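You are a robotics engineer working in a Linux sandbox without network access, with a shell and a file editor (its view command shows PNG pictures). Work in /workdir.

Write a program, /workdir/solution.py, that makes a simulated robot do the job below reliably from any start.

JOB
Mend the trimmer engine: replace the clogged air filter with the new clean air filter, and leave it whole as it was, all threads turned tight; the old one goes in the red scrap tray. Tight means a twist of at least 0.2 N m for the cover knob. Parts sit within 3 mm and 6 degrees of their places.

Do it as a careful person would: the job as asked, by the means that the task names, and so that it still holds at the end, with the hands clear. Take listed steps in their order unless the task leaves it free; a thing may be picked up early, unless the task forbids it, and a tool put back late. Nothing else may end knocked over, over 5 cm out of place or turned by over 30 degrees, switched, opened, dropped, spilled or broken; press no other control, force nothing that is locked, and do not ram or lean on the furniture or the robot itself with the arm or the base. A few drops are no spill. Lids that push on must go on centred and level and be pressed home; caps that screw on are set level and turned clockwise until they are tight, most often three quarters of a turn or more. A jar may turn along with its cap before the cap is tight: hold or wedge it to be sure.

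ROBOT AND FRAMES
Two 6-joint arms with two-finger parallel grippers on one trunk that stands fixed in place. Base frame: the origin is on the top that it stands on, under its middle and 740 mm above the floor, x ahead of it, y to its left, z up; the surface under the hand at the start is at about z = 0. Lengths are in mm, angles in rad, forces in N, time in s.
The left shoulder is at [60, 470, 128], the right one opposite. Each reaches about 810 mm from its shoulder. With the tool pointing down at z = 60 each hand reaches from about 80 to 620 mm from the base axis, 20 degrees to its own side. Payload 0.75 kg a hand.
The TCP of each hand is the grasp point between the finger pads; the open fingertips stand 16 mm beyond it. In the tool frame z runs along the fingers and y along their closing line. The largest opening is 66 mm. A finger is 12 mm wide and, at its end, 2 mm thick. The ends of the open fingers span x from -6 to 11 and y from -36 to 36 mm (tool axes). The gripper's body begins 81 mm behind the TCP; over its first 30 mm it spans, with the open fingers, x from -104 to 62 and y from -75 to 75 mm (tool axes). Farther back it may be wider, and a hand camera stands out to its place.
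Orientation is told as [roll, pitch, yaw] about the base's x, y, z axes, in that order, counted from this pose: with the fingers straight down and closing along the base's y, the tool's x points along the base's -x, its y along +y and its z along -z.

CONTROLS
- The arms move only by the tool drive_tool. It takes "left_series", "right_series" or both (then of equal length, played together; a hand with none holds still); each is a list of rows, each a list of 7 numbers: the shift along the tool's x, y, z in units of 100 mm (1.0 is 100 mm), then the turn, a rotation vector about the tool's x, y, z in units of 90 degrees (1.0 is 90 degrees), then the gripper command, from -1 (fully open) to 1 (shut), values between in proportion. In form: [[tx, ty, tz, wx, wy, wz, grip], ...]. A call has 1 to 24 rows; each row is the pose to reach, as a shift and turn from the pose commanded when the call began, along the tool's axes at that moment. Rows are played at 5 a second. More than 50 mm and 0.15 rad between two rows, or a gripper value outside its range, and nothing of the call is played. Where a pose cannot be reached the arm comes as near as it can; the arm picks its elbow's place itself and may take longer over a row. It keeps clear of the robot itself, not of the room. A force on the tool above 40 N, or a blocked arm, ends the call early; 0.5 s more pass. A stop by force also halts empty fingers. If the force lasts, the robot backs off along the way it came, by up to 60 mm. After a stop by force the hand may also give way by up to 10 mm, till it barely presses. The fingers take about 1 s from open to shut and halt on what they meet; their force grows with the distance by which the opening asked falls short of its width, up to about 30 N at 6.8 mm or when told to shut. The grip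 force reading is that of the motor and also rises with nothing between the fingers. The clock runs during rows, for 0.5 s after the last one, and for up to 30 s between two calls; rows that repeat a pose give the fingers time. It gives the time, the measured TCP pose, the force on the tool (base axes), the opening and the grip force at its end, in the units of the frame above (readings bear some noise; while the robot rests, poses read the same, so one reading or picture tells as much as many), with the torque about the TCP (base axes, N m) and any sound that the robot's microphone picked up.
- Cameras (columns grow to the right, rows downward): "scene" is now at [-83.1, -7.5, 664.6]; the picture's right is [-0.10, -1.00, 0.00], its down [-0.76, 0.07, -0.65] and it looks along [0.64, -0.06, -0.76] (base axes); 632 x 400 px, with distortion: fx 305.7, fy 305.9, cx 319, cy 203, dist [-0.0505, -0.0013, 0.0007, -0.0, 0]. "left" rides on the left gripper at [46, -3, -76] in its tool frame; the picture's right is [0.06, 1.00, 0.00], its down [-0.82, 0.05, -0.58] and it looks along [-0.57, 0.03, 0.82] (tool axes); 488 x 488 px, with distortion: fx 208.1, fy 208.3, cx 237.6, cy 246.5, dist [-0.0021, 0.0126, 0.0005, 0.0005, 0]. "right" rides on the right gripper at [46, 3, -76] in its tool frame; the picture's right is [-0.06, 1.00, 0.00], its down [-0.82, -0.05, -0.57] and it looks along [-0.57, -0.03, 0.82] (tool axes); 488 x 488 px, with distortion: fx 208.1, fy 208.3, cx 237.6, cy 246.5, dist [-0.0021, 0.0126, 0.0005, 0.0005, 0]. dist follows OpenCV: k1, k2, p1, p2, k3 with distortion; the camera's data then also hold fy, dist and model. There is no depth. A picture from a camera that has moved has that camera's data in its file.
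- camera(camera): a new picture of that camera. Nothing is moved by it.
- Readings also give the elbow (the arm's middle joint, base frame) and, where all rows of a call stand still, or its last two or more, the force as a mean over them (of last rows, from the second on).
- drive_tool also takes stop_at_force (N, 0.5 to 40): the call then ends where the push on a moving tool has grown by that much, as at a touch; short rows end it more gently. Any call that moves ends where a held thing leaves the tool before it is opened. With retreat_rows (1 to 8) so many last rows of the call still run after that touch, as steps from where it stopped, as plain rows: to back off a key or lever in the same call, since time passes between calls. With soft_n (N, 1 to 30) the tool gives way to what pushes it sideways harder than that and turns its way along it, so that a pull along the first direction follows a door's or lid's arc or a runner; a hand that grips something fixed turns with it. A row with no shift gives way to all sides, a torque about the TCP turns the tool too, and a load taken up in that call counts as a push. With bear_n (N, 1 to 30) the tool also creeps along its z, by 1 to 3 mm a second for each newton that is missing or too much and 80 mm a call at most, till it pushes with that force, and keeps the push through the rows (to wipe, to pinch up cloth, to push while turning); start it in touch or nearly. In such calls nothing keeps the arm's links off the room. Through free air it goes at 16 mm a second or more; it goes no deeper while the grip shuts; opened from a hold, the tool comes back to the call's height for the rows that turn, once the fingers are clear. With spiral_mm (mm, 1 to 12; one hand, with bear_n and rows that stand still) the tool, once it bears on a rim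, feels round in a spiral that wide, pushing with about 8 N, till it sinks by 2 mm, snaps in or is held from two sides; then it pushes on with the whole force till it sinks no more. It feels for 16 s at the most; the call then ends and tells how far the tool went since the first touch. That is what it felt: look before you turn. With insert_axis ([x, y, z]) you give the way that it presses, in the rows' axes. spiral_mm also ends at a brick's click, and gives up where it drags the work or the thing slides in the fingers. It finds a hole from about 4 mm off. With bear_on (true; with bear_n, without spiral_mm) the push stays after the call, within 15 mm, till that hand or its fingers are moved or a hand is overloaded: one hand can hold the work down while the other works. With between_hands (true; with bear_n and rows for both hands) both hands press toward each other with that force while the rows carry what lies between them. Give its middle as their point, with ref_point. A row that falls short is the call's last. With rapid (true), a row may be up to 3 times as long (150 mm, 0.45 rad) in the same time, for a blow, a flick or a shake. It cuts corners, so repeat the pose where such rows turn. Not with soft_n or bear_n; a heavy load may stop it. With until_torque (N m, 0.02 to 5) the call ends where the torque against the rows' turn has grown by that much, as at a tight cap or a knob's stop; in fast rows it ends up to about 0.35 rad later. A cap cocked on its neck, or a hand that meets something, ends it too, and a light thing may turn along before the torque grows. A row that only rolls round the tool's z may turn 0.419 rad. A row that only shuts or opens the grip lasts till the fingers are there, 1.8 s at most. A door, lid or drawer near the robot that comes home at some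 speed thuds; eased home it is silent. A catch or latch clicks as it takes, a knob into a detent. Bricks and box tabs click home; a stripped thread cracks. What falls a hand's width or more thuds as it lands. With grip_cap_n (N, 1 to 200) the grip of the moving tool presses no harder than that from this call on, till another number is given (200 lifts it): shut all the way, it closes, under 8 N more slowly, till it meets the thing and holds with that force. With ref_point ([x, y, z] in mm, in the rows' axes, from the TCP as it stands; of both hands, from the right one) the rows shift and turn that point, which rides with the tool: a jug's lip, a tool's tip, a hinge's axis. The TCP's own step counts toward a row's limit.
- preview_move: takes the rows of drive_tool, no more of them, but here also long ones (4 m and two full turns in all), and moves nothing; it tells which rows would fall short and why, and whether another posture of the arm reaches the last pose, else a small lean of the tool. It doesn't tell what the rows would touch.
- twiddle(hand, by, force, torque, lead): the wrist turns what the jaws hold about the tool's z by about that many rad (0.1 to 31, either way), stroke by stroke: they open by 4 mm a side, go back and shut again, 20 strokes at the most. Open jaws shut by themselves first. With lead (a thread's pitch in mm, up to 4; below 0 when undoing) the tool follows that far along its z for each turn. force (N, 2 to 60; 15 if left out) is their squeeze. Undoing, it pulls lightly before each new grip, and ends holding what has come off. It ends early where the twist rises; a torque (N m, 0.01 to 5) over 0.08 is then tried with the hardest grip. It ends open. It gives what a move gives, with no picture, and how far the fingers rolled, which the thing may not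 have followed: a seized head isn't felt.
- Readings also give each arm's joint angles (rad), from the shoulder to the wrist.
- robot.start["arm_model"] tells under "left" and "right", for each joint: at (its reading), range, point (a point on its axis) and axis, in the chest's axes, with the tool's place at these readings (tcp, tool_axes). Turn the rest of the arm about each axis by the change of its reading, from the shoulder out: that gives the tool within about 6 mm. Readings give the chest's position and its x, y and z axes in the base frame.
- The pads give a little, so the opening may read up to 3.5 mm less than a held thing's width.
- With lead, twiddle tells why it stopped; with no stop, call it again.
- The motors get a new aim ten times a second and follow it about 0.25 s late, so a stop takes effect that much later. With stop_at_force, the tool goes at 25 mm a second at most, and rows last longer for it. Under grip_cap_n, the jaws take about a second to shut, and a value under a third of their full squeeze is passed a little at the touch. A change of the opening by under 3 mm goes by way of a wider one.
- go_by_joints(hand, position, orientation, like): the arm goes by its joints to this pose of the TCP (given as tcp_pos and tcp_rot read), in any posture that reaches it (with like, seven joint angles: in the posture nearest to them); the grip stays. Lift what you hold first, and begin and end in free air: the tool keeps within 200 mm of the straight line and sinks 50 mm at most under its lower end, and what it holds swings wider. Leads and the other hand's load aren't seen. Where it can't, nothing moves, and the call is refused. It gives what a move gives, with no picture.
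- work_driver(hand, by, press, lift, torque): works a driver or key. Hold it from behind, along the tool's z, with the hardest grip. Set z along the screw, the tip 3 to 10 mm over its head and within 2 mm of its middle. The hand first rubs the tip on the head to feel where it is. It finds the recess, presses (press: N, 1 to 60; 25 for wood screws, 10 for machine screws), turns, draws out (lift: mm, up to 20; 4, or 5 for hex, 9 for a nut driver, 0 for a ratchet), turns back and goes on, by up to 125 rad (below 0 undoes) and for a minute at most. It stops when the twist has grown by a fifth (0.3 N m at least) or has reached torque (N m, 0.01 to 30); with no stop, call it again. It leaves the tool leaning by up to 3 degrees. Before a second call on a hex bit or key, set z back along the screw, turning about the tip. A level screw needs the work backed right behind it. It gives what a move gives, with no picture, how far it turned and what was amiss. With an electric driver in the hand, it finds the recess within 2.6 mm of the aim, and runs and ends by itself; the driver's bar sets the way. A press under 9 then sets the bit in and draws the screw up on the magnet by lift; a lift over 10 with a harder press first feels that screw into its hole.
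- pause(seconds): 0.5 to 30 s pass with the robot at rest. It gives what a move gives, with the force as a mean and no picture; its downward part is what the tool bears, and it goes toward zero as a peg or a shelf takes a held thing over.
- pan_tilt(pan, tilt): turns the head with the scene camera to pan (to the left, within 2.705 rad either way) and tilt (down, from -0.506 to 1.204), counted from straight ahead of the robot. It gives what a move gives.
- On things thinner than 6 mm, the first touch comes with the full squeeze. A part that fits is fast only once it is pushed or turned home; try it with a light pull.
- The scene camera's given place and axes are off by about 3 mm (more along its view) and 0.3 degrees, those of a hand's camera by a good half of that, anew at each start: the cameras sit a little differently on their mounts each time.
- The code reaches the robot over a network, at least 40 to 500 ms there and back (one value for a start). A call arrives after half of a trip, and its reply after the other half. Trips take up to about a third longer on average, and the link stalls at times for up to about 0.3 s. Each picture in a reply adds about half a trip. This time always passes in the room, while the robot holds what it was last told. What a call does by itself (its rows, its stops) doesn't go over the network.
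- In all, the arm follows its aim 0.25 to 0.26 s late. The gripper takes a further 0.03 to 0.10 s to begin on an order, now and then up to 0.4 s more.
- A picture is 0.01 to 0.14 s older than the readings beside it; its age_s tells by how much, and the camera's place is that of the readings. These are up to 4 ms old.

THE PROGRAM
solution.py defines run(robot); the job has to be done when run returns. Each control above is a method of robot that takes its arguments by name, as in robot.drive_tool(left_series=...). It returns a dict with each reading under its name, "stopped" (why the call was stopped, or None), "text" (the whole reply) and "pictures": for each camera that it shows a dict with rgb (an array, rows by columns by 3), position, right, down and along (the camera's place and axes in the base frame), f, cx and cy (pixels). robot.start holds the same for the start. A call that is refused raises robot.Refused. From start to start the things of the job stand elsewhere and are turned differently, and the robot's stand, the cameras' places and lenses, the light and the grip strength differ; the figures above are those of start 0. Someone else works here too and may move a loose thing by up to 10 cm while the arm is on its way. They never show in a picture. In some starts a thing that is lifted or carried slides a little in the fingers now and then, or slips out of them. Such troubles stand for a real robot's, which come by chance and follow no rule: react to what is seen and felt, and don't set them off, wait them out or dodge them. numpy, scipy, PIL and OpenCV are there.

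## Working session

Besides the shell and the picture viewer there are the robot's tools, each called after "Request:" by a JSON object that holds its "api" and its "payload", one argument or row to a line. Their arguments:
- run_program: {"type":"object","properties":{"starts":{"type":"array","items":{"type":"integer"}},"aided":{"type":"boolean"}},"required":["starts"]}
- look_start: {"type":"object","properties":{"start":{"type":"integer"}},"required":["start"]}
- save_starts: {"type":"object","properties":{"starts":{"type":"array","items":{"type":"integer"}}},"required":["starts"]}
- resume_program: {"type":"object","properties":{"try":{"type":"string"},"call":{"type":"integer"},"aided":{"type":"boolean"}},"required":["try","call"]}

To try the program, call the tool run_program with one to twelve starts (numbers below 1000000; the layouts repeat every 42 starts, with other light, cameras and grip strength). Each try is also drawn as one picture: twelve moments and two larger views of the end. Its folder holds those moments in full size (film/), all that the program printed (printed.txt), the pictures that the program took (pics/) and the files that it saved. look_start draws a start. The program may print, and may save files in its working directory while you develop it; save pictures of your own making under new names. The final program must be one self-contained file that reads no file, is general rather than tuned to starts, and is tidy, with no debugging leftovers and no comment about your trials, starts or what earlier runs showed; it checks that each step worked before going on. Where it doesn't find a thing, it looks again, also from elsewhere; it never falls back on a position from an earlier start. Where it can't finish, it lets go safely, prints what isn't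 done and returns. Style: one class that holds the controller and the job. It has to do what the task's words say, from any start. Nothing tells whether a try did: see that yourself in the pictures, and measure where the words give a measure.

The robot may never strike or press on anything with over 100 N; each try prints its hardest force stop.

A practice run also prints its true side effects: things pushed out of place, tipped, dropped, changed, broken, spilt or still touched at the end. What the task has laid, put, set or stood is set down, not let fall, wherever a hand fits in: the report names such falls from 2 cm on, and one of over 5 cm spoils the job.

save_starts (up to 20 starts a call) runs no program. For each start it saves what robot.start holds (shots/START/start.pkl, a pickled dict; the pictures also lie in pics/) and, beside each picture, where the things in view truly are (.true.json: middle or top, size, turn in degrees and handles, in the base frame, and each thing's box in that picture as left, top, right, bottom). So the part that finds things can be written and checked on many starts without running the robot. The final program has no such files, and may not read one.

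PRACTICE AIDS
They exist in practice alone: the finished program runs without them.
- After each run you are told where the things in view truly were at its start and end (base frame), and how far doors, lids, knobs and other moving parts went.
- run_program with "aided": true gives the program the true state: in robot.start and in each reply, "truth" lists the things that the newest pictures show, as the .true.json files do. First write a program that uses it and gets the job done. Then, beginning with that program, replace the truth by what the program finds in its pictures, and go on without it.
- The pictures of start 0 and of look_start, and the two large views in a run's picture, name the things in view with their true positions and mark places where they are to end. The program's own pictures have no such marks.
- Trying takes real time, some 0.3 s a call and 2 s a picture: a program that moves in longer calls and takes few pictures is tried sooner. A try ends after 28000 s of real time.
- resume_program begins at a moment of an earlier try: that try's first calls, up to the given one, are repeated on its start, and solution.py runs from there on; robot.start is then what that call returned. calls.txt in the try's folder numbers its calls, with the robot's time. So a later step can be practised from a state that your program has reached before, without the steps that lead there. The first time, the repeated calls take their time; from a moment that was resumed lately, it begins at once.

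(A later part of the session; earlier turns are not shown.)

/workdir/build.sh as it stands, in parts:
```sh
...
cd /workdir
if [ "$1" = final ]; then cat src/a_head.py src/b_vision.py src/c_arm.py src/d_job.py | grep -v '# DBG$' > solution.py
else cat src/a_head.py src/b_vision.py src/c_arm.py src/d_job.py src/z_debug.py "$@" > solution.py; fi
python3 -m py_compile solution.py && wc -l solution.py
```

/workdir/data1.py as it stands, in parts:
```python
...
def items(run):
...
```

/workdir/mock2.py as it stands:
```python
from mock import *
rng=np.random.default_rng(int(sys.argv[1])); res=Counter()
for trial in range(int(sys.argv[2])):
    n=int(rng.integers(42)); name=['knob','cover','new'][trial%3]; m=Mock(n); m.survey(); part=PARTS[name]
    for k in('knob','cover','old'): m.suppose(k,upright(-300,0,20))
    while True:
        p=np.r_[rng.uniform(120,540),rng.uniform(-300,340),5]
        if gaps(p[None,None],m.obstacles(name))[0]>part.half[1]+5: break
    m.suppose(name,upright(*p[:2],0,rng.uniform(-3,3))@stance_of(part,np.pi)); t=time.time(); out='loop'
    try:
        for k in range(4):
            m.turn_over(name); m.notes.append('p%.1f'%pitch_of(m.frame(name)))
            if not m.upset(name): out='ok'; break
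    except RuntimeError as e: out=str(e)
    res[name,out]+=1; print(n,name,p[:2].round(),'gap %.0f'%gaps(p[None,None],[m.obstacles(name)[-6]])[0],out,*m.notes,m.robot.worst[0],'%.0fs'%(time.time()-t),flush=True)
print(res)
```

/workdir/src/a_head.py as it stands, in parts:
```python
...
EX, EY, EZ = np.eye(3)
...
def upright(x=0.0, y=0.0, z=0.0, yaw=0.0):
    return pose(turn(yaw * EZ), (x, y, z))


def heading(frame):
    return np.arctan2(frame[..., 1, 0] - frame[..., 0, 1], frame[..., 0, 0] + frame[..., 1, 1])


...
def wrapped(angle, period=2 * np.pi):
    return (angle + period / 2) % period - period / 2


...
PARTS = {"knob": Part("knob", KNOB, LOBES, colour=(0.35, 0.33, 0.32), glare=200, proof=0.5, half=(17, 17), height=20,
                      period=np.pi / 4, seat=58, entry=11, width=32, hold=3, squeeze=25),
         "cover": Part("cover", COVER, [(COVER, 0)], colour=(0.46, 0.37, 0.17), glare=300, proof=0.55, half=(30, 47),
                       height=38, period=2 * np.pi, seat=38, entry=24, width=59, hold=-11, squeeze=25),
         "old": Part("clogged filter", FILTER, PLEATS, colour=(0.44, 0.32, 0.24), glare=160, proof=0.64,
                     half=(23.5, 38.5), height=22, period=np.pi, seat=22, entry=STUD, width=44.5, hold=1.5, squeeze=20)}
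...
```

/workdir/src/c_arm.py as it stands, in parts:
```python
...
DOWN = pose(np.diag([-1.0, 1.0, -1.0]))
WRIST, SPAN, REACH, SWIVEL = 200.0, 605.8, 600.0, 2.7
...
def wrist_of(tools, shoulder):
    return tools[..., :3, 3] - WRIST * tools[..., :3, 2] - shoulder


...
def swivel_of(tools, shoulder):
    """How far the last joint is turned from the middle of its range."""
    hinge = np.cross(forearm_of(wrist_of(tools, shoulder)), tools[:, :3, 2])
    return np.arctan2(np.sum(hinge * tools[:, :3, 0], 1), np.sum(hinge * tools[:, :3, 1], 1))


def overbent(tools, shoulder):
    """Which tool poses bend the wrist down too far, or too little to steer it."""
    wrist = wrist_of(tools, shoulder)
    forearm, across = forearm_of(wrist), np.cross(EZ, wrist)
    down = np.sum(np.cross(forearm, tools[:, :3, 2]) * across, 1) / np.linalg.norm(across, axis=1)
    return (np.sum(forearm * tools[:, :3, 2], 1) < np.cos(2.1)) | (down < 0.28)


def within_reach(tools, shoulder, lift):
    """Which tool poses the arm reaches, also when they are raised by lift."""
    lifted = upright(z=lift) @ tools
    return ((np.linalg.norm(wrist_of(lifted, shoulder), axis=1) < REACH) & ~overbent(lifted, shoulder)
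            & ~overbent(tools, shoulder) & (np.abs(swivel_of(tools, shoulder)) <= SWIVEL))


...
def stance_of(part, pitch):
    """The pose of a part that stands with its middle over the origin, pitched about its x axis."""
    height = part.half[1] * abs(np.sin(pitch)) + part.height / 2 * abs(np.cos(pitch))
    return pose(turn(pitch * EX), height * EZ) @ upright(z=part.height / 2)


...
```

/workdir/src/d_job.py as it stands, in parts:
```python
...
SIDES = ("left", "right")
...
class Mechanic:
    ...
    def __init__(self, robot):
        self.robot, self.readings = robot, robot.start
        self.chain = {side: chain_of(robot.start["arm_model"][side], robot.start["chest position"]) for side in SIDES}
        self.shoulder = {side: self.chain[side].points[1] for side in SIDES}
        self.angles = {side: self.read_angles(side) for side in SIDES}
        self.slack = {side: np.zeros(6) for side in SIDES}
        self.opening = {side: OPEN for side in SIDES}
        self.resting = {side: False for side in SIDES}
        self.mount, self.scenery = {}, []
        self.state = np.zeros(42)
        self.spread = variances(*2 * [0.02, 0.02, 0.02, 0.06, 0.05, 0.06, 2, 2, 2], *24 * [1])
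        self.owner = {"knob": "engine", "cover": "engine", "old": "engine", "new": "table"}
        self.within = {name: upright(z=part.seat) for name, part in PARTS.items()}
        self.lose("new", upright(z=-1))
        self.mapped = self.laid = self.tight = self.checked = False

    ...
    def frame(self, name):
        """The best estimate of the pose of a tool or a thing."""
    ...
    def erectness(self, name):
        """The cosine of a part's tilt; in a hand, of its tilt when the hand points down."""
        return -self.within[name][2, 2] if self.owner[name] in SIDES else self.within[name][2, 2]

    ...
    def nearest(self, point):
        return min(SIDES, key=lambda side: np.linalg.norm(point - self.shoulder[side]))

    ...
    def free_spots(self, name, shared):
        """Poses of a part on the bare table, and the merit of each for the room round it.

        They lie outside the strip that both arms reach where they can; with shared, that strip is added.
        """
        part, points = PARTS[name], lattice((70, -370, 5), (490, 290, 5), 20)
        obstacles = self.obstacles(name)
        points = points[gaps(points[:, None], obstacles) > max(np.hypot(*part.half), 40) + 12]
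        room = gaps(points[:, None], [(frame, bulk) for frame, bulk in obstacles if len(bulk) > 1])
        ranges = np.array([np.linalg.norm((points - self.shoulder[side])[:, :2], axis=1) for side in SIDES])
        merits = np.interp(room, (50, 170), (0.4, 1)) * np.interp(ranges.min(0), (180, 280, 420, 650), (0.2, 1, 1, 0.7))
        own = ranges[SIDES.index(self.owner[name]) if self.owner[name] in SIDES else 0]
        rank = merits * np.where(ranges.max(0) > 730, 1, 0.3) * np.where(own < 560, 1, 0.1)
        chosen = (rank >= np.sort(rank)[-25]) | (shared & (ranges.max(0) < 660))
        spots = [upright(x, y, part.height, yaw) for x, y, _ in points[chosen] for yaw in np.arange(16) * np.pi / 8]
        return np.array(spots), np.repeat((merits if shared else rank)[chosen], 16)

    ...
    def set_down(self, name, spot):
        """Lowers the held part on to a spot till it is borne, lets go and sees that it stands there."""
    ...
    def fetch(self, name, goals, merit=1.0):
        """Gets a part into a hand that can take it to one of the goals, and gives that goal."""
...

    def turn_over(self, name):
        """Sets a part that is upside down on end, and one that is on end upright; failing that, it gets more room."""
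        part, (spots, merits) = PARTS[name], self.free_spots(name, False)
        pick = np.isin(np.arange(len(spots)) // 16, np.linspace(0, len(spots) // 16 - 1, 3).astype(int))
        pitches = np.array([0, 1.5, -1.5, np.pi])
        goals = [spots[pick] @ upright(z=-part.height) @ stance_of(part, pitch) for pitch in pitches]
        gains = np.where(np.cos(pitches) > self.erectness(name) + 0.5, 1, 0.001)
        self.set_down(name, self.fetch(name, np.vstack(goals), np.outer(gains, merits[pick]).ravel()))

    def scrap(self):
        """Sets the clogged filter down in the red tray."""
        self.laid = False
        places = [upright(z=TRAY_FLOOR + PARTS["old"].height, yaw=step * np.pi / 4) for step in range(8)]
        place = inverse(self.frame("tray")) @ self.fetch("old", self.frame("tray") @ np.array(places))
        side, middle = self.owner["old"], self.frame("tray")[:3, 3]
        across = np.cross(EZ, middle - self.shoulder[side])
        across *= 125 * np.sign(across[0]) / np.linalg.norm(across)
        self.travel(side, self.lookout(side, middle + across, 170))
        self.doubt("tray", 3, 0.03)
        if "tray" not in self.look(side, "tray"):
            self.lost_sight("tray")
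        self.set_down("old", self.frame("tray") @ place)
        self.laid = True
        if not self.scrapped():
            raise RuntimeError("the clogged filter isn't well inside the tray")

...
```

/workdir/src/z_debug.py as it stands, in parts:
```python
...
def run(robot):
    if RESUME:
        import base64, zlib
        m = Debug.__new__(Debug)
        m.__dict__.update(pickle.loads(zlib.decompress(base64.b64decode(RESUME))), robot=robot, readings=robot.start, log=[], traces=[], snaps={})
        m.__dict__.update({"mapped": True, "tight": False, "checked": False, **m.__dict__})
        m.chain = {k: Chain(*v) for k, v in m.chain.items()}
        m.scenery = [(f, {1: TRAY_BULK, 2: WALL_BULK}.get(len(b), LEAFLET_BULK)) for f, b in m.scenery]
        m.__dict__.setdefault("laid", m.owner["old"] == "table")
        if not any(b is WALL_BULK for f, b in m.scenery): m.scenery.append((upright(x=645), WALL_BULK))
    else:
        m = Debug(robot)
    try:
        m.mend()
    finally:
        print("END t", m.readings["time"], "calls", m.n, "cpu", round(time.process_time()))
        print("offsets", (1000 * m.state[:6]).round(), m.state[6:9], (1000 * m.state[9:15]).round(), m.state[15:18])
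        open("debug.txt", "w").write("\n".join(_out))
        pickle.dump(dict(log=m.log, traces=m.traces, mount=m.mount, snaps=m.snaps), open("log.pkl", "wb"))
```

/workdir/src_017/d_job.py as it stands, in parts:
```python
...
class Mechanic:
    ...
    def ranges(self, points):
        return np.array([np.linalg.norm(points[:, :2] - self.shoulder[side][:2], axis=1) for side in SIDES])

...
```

```bash
cd /workdir; python3 - <<'E'
def sub(f,a,b):
    s=open(f).read(); assert s.count(a)==1,(f,a,s.count(a)); open(f,'w').write(s.replace(a,b))
def cut(f,a,b,new):
    s=open(f).read(); i=s.index(a); j=s.index(b,i); open(f,'w').write(s[:i]+new+s[j:])
J='src/d_job.py'; C='src/c_arm.py'
cut(J,'    def turn_over(self','    def scrap(self','''    def turn_over(self, name):
        """Sets a part that is upside down on end, and one that is on end upright; failing that, it gets more room."""
        part, (spots, merits) = PARTS[name], self.free_spots(name, False)
        pick = np.isin(np.arange(len(spots)) // 16, self.chance.permutation(len(spots) // 16)[:3])
        stances = {0: 1, 0.3: 0.3, 1.5: 1, 1.75: 0.3 * (name == "knob"), np.pi: 1}
        goals, gains = [], []
        for (pitch, gain), sign in product(stances.items(), (1, -1)):
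            goals.append(spots[pick] @ upright(z=-part.height) @ stance_of(part, sign * pitch))
            idle = np.cos(pitch) < self.erectness(name) + 0.5
            gains.append(gain * merits[pick] * (0.001 * self.chance.random(pick.sum()) if idle else 1))
        self.set_down(name, self.fetch(name, np.vstack(goals), np.hstack(gains)))

''')
sub(J,"        self.mount, self.scenery = {}, []\n","        self.mount, self.scenery, self.chance = {}, [], np.random.default_rng(0)\n")
sub(J,'''        own = ranges[SIDES.index(self.owner[name]) if self.owner[name] in SIDES else 0]
        rank = merits * np.where(ranges.max(0) > 730, 1, 0.3) * np.where(own < 560, 1, 0.1)
''','''        side = self.owner[name] if self.owner[name] in SIDES else self.nearest(self.frame(name)[:3, 3] + 60 * EY)
        rank = merits * np.where(ranges.max(0) > 730, 1, 0.3) * np.where(ranges[SIDES.index(side)] < 560, 1, 0.1)
''')
sub(C,'''    lifted = upright(z=lift) @ tools
    return ((np.linalg.norm(wrist_of(lifted, shoulder), axis=1) < REACH) & ~overbent(lifted, shoulder)
            & ~overbent(tools, shoulder) & (np.abs(swivel_of(tools, shoulder)) <= SWIVEL))
''','''    lifted, out = upright(z=lift) @ tools, tools[:, :2, 3] - shoulder[:2]
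    erect_swivel = wrapped(heading(tools @ DOWN) - np.arctan2(out[:, 1], out[:, 0]))
    return ((np.linalg.norm(wrist_of(lifted, shoulder), axis=1) < REACH) & ~overbent(lifted, shoulder)
            & ~overbent(tools, shoulder) & (np.abs([swivel_of(tools, shoulder), erect_swivel]).max(0) <= SWIVEL))
''')
sub('src/z_debug.py','''        m.__dict__.setdefault("laid"''','''        m.__dict__.setdefault("chance", np.random.default_rng(0))
        m.__dict__.setdefault("laid"''')
E
cat mc.py; (timeout 500 python3 mock2.py 0 36 > o0 2>&1 &) ; timeout 300 python3 mock2.py 1 36 > o1 2>&1; sleep 10; cat o0 o1| grep -vE " ok .[LR][^ ]* p-?1.6 [^ ]* p0.0" | cut -c1-200
```

```text
# Monte Carlo: after each set_down / for the clean filter, shove the part and see whether the planner still has a way
exec(open('mock.py').read().split("if __name__")[0])
rng=np.random.default_rng(0); stats={}
class MC(Mock):
    def shove(s,name):
        keep=s.frame(name); out=[]
        for k in range(12):
            a=rng.uniform(0,6.28); d=rng.uniform(40,100); f=upright(d*np.cos(a),d*np.sin(a))@keep
            pts=carry(f,lattice(*bulk_of(PARTS[name])[0],10))
            if gaps(pts[None],[o for o in s.obstacles(name) if o[1] is not TRAY_BULK])[0]<10 or f[0,3]<40: continue
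            s.suppose(name,f); w,sc=s.ways(name,f[None],1); w=sorted(zip(-sc[:,0],range(9),w)); w=[x[2] for x in w]; out.append('X' if not w else 'r' if abs(w[0][1][2,1])>.05 else 's' if np.hypot(*w[0][1][:2,3])>12 else 'l' if abs(w[0][1][2,0])>.05 else '.')
        s.suppose(name,keep); s.notes.append(''.join(out)); stats[name]=stats.get(name,'')+''.join(out)
    def set_down(s,name,spot):
        super().set_down(name,spot)
        if not s.floor(spot): s.shove(name)
    def fit(s,name):
        if name=='new': s.shove(name)
    def start_knob(s): pass
for n in map(int,sys.argv[1:]):
    m=MC(n); m.mend(); print(n,*m.notes,flush=True)
for k,v in stats.items(): print(k,{c:v.count(c) for c in set(v)})
26 cover [483.  47.] gap 172 ok cL0.34>450,210 p3.1 cL0.34>497,288 p-1.6 cL0.70>430,290(2s) p0.0 9 5s
41 new [177. 162.] gap 478 ok nL0.20>402,222 p1.6 nL0.98>494,300 p1.6 nL0.88>249,267(2s) p0.0 6 5s
33 new [145. -85.] gap 510 ok nR0.20>110,-190 p-3.1 nR0.48>141,-190(3s) p-1.6 nR0.88>113,-170 p0.0 17 7s
40 knob [529. 270.] gap 126 ok kL>470,250 p3.1 kL0.48>486,281 p-1.6 kL0.88>428,292 p0.0 10 3s
13 knob [438.  28.] gap 259 no hand can get at the knob 80 0s
   LIMIT left [ 8.8  7.7  9.7 -7.  21.5 22.9] [-0.  0.  0.] [410.3 217.9 146.6]
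15 new [ 394. -125.] gap 303 no hand can get at the clean filter 81 1s
26 knob [145. -56.] gap 510 no hand can get at the knob 81 0s
41 knob [523. 292.] gap 132 ok kL0.34>430,270 p3.1 kL0.61>490,280 p1.6 kL0.80>469,273 p0.0 7 4s
36 new [202.  37.] gap 453 ok nL0.47>422,162 p1.6 nL1.00>494,300 p1.6 nL0.88>450,167(3s) p0.0 4 7s
12 knob [532.  66.] gap 123 ok kL0.51>486,181 p1.6 kL0.94>490,280 p1.6 kL0.88>427,229 p0.0 0 4s
40 new [202.  70.] gap 453 ok nL0.51>466,240 p1.6 nL1.00>494,300 p1.6 nL0.88>490,247 p0.0 4 6s
13 knob [194. -52.] gap 503 no hand can get at the knob 80 0s
   LIMIT left [ 5.1  9.   7.1 -1.2 21.7 -2. ] [ 0. -0.  0.] [465.1 267.4  97.7]
Counter({('cover', 'ok'): 12, ('new', 'ok'): 11, ('knob', 'ok'): 9, ('knob', 'no hand can get at the knob'): 3, ('new', 'no hand can get at the clean filter'): 1})
19 knob [132. 182.] gap 565 ok kL0.34>430,190 p-3.1 kL0.61>490,300 p-1.6 kL0.80>427,211 p0.0 23 4s
19 knob [169.  99.] gap 528 no hand can get at the knob 99 0s
41 knob [407. 204.] gap 248 ok kL0.61>421,266 p-1.6 kL1.00>490,280 p-1.6 kL0.80>449,267 p0.0 8 4s
36 knob [ 471. -120.] gap 184 no hand can get at the knob 37 0s
1 new [395. -24.] gap 260 there is no way to carry the clean filter 47 0s
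22 new [399.  -8.] gap 256 no hand can get at the clean filter 73 0s
41 new [176.  24.] gap 479 ok nL>210,250 p3.1 nL0.61>490,279(4s) p-1.6 nL0.54>450,270(2s) p0.0 19 9s
36 knob [240. 179.] gap 415 ok kL0.61>446,181 p-1.6 kL1.00>490,280 p-1.6 kL0.80>469,187 p0.0 21 4s
30 new [272. 187.] gap 425 ok nL0.51>470,230 p-3.1 nL0.34>494,300 p-1.6 nL0.54>430,290(3s) p0.0 0 6s
26 knob [ 320. -218.] gap 335 loop kR0.39>310,-230 p-3.1 kR0.28>110,-190 p-3.1 kR0.48>99,-166 p1.6 kR0.98>99,-146 p1.6 6 4s
22 knob [403.  65.] gap 252 ok kL0.39>450,270 p3.1 kL0.61>470,280 p-1.6 kL0.80>469,233(2s) p0.0 14 6s
0 new [ 372. -133.] gap 325 no hand can get at the clean filter 99 0s
Counter({('cover', 'ok'): 12, ('knob', 'ok'): 9, ('new', 'ok'): 9, ('knob', 'no hand can get at the knob'): 2, ('new', 'no hand can get at the clean filter'): 2, ('new', 'there is no way to carry the 
```

```bash
cd /workdir && ls && cat build.sh && wc -l src/*.py && cat src/a_head.py
```

```text
V.pkl
V2.pkl
V3.pkl
V3b.pkl
V4.pkl
V5.pkl
__pycache__
an1.py
an10.py
an11.py
an12.py
an13.py
an14.py
an2.py
an3.py
an4.py
an5.py
an6.py
an7.py
an8.py
an9.py
b1.py
b2.py
ba0.py
ba1.py
ba2.py
base.py
build.sh
bun.py
ct.py
ct2.py
data0.py
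data1.py
dev.py
exp1.py
exp2.py
exp3.py
exp4.py
fing.py
fing2.py
fing3.py
kd.py
kin.py
mc.py
mock.py
mock2.py
model0.py
model1.py
model2.py
mont.py
o0
o1
ov.py
par.pkl
par2.pkl
pics
poses0.pkl
res.py
runs
shots
sl.pkl
sl.py
sl2.py
sl3.py
solution.py
src
src_017
src_018
start0
t1.py
t2.py
t3.py
t4.py
t5.py
tab.py
tr.py
v
vent.py
vis0.py
vis1.py
vis2.py
wall.py
wall2.py
zoom.py
#!/bin/bash
# build.sh [final | extra files...]
cd /workdir
if [ "$1" = final ]; then cat src/a_head.py src/b_vision.py src/c_arm.py src/d_job.py | grep -v '# DBG$' > solution.py
else cat src/a_head.py src/b_vision.py src/c_arm.py src/d_job.py src/z_debug.py "$@" > solution.py; fi
python3 -m py_compile solution.py && wc -l solution.py
  289 src/a_head.py
  285 src/b_vision.py
  164 src/c_arm.py
  937 src/d_job.py
   25 src/x1.py
  127 src/z_debug.py
 1827 total
"""Replaces the air filter of the trimmer engine and puts the clogged one in the scrap tray.

Things are found by laying wire models of them onto the pictures. Since the hands are not
quite where the joints say, every look through a hand's camera also corrects a running
estimate of that arm's joint offsets. Lengths are in mm and angles in rad.
"""
from collections import Counter, namedtuple
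from itertools import product
from typing import NamedTuple

import cv2
import numpy as np
from scipy.spatial.transform import Rotation

EX, EY, EZ = np.eye(3)


# Frames

def turn(vector):
    return Rotation.from_rotvec(vector).as_matrix()


def pose(rotation=np.eye(3), position=(0, 0, 0)):
    frame = np.eye(4)
    frame[:3, :3], frame[:3, 3] = rotation, position
    return frame


def upright(x=0.0, y=0.0, z=0.0, yaw=0.0):
    return pose(turn(yaw * EZ), (x, y, z))


def heading(frame):
    return np.arctan2(frame[..., 1, 0] - frame[..., 0, 1], frame[..., 0, 0] + frame[..., 1, 1])


def inverse(frame):
    return pose(frame[:3, :3].T, -frame[:3, :3].T @ frame[:3, 3])


def carry(frame, points):
    return np.asarray(points, float) @ frame[:3, :3].T + frame[:3, 3]


def nudge(twist):
    return pose(turn(twist[3:]), twist[:3])


def twist_of(frame):
    return np.r_[frame[:3, 3], Rotation.from_matrix(frame[:3, :3]).as_rotvec()]


def twist_map(frame):
    """The matrix that takes a small twist from a frame's own axes to those it is given in."""
    rotation = frame[:3, :3]
    return np.block([[rotation, np.cross(np.eye(3), frame[:3, 3]) @ rotation], [np.zeros((3, 3)), rotation]])


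def variances(*deviations):
    return np.diag(np.square(deviations))


def wrapped(angle, period=2 * np.pi):
    return (angle + period / 2) % period - period / 2


# Wire models. An edge sample holds its point, the normals of the two faces that meet there,
# the radius that rounds them off, and its kind.

OUTLINE, CREASE, MARK, CREST = range(4)
Shape = namedtuple("Shape", "edges solids")


def edge_rows(points, face_a, face_b, radius=0.0, kind=OUTLINE):
    rows = np.zeros((len(points), 11))
    rows[:, :3], rows[:, 3:6], rows[:, 6:9], rows[:, 9], rows[:, 10] = points, face_a, face_b, radius, kind
    return rows


def placed(edges, frame):
    rows = edges.copy()
    rows[:, :9] = (edges[:, :9].reshape(-1, 3) @ frame[:3, :3].T).reshape(-1, 9)
    rows[:, :3] += frame[:3, 3]
    return rows


def between(start, end, step):
    start, end = np.array(start, float), np.array(end, float)
    count = max(2, int(np.linalg.norm(end - start) / step + 0.37))
    return start + (np.arange(count)[:, None] + 0.5) / count * (end - start)


def block(low, high, radius=0.0, kind=OUTLINE, step=4.5, posts=False, bottom=True):
    """The level edges of a box, and with posts the upright ones too."""
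    rows = []
    for along, sign_a, sign_b in product(range(2 + posts), (-1, 1), (-1, 1)):
        a, b = sign_a * np.eye(3)[(along + 1) % 3], sign_b * np.eye(3)[(along + 2) % 3]
        if bottom or (a + b)[2] >= 0:
            start = np.where(a + b > 0, np.subtract(high, radius), np.add(low, radius))
            end = start.copy()
            end[along] = high[along] - radius
            rows.append(edge_rows(between(start, end, step), a, b, radius, kind))
    return np.vstack(rows)


def rim(centre, radius, face, count=24, kind=OUTLINE):
    """The round edge of a flat face with this normal."""
    first = np.roll(np.abs(face), 1)
    angles = 2 * np.pi * (np.arange(count)[:, None] + 0.5) / count
    out = np.cos(angles) * first + np.sin(angles) * np.cross(face, first)
    return edge_rows(np.array(centre) + radius * out, face, out, kind=kind)


def rod(start, end, radius, step=4.5):
    """The outline of a cylinder that lies along one of the axes."""
    along = int(np.argmax(np.abs(np.subtract(end, start))))
    a, b = np.eye(3)[(along + 1) % 3], np.eye(3)[(along + 2) % 3]
    points = between(start, end, step)
    return np.vstack([edge_rows(points, i * a, j * b, radius) for i, j in product((-1, 1), (-1, 1))])


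def line(start, end, face=EZ, step=4.0, kind=MARK):
    """A line on a flat face with this normal."""
    side = np.cross(np.subtract(end, start), face)
    return edge_rows(between(start, end, step), face, side / np.linalg.norm(side), kind=kind)


def oblong(x, y, z, face, step=4.0):
    """The lines round a level rectangle with these half sizes."""
    corners = [(x, y, z), (-x, y, z), (-x, -y, z), (x, -y, z)]
    return np.vstack([line(corners[i - 1], corners[i], face, step) for i in range(4)])


def shape(edges, solids=(), origin=0.0):
    """A shape from its edges and the boxes that hide what lies behind them."""
    return Shape(placed(np.vstack(edges), upright(z=-origin)),
                 np.array(solids, float).reshape(-1, 2, 3) - origin * EZ)


def lattice(low, high, step=20):
    """Points that fill a box."""
    axes = [np.linspace(a, b, int(np.ceil((b - a) / step)) + 1) for a, b in zip(low, high)]
    return np.stack(np.meshgrid(*axes), -1).reshape(-1, 3)


SEAT = 138.0
STUD = 49.0
PLEAT = 4.825


def engine_shape():
    """The bare engine. Its origin is the foot of the stud, and x points to the cylinder."""
    label = [(70.7, -16, 184.1), (118.3, -16, 184.1), (118.3, 3.8, 184.1), (70.7, 3.8, 184.1)]
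    fuel_cap = np.vstack([rim((0, 0, 0), 17.4, EZ), rim((0, 0, -12.7), 17.4, -EZ),
                          rod((0, 0, -12.7), (0, 0, 0), 17.4)])
    edges = [line(label[i - 1], label[i]) for i in range(4)] + [
        placed(fuel_cap, pose(turn(0.81 * EX), (102.4, -70.1, 58.7))),
        block((58.2, -28.3, 164), (128.9, 68.6, 183.6), 8.2),
        block((-37.4, -62.9, 0), (141.5, 74.5, 9.8), step=8),
        block((-35, -66.8, 8.2), (142.8, 78.9, 55.9), 16.2, step=6),
        block((-30.9, -48.2, 111.6), (30.9, 48.2, SEAT), 3.1),
        rod((126, -42.1, 135), (164, -42.1, 135), 6.9),
        rod((20, 5.8, 91.5), (115, 5.8, 91.5), 40, 5),
        rod((-64.5, 5.8, 91.5), (-47.5, 5.8, 91.5), 14.8),
        rim((-64.5, 5.8, 91.5), 14.8, -EX, 20),
        rod((0, 0, 160), (0, 0, SEAT + STUD - 1), 3.1, 2.5)]
    solids = [((60.7, -25.8, 166.5), (126.4, 66.1, 181.1)), ((60.2, -28.3, 110), (128.9, 74.6, 163)),
              ((92.4, -75.1, 40), (112.4, -58.1, 54.7)), ((-34, -65.8, 24.4), (141.8, 77.9, 39.7)),
              ((-29, -60.8, 10.8), (136.8, 72.9, 49.9)), ((-25, -22.2, 63.5), (160, 33.8, 119.5)),
              ((-25, -32.2, 81.5), (160, 43.8, 101.5)), ((125, -46.2, 66.5), (160, 57.8, 116.5)),
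              ((-64, -4.6, 81.1), (-20, 16.2, 101.9)), ((-40, -16.2, 71.5), (-20, 27.8, 111.5)),
              ((-29.8, -47.1, 112.6), (29.8, 47.1, 137))]
    return shape(edges, solids, SEAT)


def knob_shape():
    """Like the other parts, the knob has its origin in the middle of its top."""
    radii = np.array([17.0 if lobe == "1" else 14.2 for lobe in "00100110011001110111011100110011"])
    angles = np.arange(32) * np.pi / 16
    corners = radii[:, None] * np.c_[np.cos(angles), np.sin(angles), np.zeros(32)]
    sides = np.roll(corners, -1, 0) - corners
    out = np.cross(sides, EZ) / np.linalg.norm(sides, axis=1, keepdims=True)
    edges = [edge_rows(corners + share * sides + z * EZ, face, out)
             for share in (0.3, 0.7) for z, face in ((-1.3, EZ), (-13.8, -EZ))]
    return shape(edges, [((-10, -10, -20), (10, 10, -2.5)), ((-13.5, -4.5, -13.8), (13.5, 4.5, -2.5)),
                         ((-4.5, -13.5, -13.8), (4.5, 13.5, -2.5))])


def cover_shape():
    body, ridge = ((-30, -47, -38), (30, 47, -11.3)), ((-20, -36, -11.3), (20, 36, 0))
    edges = [block(*body, kind=CREASE, step=4, posts=True), block(*ridge, kind=CREASE, step=4, bottom=False),
             rim((0, 0, 0), 4, EZ, 16, MARK), rim((0, 0, -13.8), 4, -EZ, 16, MARK),
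             oblong(27.5, 44.5, -13.8, -EZ), oblong(27.5, 44.5, -38, -EZ)]
    walls = [((x - 1, -47, -38), (x + 1, 47, -13)) for x in (-29, 29)]
    walls += [((-30, y - 1, -38), (30, y + 1, -13)) for y in (-46, 46)]
    return shape(edges, [((-30, -47, -13.8), (30, 47, -11.3)), ridge, *walls])


def filter_shape():
    edges = [rim((0, 0, 0), radius, EZ, kind=MARK) for radius in (4.35, 6.8)]
    for pleat in range(-7, 8):
        y, depths = PLEAT * pleat, (1.3, 2.6) if abs(pleat) < 7 else (1.5, 4, 7, 10)
        for start, end in [(-20.5, 20.5)] if abs(pleat) > 1 else [(-20.5, -9), (9, 20.5)]:
            edges.append(line((start, y, -0.4), (end, y, -0.4), step=7, kind=CREST))
        for i, j in product((-1, 1), (-1, 1)):
            points = [(21.05 * i, y + j * (0.5 + 0.17 * depth), -depth) for depth in depths]
            edges.append(edge_rows(points, i * EX, (0, 0.986 * j, 0.168)))
    return shape(edges, [((-20.5, -33.3, -21.5), (20.5, 33.3, -0.8))])


def far_filter_shape():
    """The filter from so far off that its pleats run together."""
    return shape([block((-22, -35, -20), (22, 35, 0), step=5, posts=True), rim((0, 0, 0), 7, EZ, 12, MARK),
                  block((-22, -37.7, -22), (22, 37.7, -20), step=10)], [((-22, -35, -22), (22, 35, 0))])


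def tray_shape():
    side = np.vstack([edge_rows(between((73.5, -66, 11.5), (73.5, 66, 11.5), 7), EZ, EX),
                      edge_rows(between((69.5, -66, 0), (69.5, 66, 0), 7), -EZ, EX)])
    return shape([placed(side, upright(yaw=quarter * np.pi / 2)) for quarter in range(4)])


def leaflet_shape():
    """The leaflet, which leans back along y from the middle of its foot."""
    edges = [line((-210, y, 0), (210, y, 0), step=12) for y in (0, 138, 268, 300)]
    edges += [line((x, 0, 0), (x, 300 if abs(x) > 100 else 268, 0), step=12) for x in (-210, -68, 68, 210)]
    return shape([placed(np.vstack(edges), pose(turn(1.054 * EX)))])


def fingers_shape(opening):
    """The edges of the fingers' inner faces, in the tool's frame."""
    strokes = [((8.7, 15.7), (-1.6, 15.9), 2), ((-1.6, 15.9), (-13.6, -55), 3.3), ((4.4, -6.1), (-5.7, -58), 3.3),
               ((4.4, -6.1), (15.3, -47), 3.3), ((8.7, 15.7), (22.2, -42), 4)]
    return shape([line((a[0], side * opening / 2, a[1]), (b[0], side * opening / 2, b[1]), -side * EY, step)
                  for side in (-1, 1) for a, b, step in strokes])


def assembly(shapes, frames):
    """One shape made of several; the boxes of each are moved along with its origin."""
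    return Shape(np.vstack([placed(part.edges, frame) for part, frame in zip(shapes, frames)]),
                 np.vstack([part.solids + frame[:3, 3] for part, frame in zip(shapes, frames)]))


class Part(NamedTuple):
    label: str
    shape: Shape
    guises: list  # The shapes, and the shifts along y, to try once it is roughly found.
    colour: tuple  # Its shares of red, green and blue.
    glare: float  # The brightest that it may look.
    proof: float  # The support that a fit needs to be believed.
    half: tuple
    height: float
    period: float  # The turn that maps it on itself.
    seat: float  # The height of its top over the stud's foot.
    entry: float  # How far over its seat its hole meets the stud.
    width: float  # Its width where it is gripped.
    hold: float  # The height of the TCP over its top.
    squeeze: float


KNOB, COVER, FILTER = knob_shape(), cover_shape(), filter_shape()
LOBES = [(assembly([KNOB], [upright(yaw=step * np.pi / 16)]), 0) for step in range(32)]
PLEATS = [(FILTER, PLEAT * step) for step in range(-2, 3)]
PARTS = {"knob": Part("knob", KNOB, LOBES, colour=(0.35, 0.33, 0.32), glare=200, proof=0.5, half=(17, 17), height=20,
                      period=np.pi / 4, seat=58, entry=11, width=32, hold=3, squeeze=25),
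         "cover": Part("cover", COVER, [(COVER, 0)], colour=(0.46, 0.37, 0.17), glare=300, proof=0.55, half=(30, 47),
                       height=38, period=2 * np.pi, seat=38, entry=24, width=59, hold=-11, squeeze=25),
         "old": Part("clogged filter", FILTER, PLEATS, colour=(0.44, 0.32, 0.24), glare=160, proof=0.64,
                     half=(23.5, 38.5), height=22, period=np.pi, seat=22, entry=STUD, width=44.5, hold=1.5, squeeze=20)}
PARTS["new"] = PARTS["old"]._replace(label="clean filter", colour=(0.37, 0.34, 0.29), glare=300)
ENGINE, FAR_FILTER, TRAY, LEAFLET = engine_shape(), far_filter_shape(), tray_shape(), leaflet_shape()

# Boxes for the hands to keep clear of, each in its owner's frame, and points that fill a hand.
ENGINE_BULK = np.array([((-38, -68, 0), (144, 80, 57)), ((84, -84, 30), (120, -50, 73)),
                        ((-65, -36, 50), (115, 48, 133)), ((110, -52, 38), (171, 62, 146)),
                        ((-32, -49, 110), (32, 49, SEAT + 4)), ((50, -30, 110), (134, 80, 185)),
                        ((84, 18, 185), (106, 44, 198)), ((-4, -4, SEAT), (4, 4, SEAT + STUD))]) - SEAT * EZ
LEAFLET_BULK = np.array([((-212, 25 * k - 3, 0), (212, 195, 44 * k + 44)) for k in range(6)], float)
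TRAY_BULK = np.array([((-76, -76, 0), (76, 76, 12))], float)
WALL_BULK = np.array([((5, -900, 0), (200, 900, 700)), ((-28, -900, 255), (200, 900, 292))], float)
ROBOT_BULK = np.array([((-45, -45, 0), (45, 45, 60)), ((-35, -28, 0), (25, 28, 105)),
                       ((-50, -18, 0), (14, 18, 200)), ((-100, -18, 0), (0, 18, 520)),
                       ((-200, 365, 0), (165, 575, 25)), ((-200, 395, 0), (135, 545, 160)),
                       ((-200, -575, 0), (165, -365, 25)), ((-200, -545, 0), (135, -395, 160))], float)
PALM = np.vstack([lattice((-104, -75, -135), (62, 75, -81), 28), lattice((-45, -45, -230), (45, 45, -135), 45),
                  lattice((40, -20, -66), (64, 20, -66), 40)])
HAND = np.vstack([PALM, lattice((-16, -62, -81), (30, 62, -45), 25), lattice((-10, -48, -45), (20, 48, -15), 25),
                  lattice((-6, -36, -15), (11, 36, 16), 18)])
```

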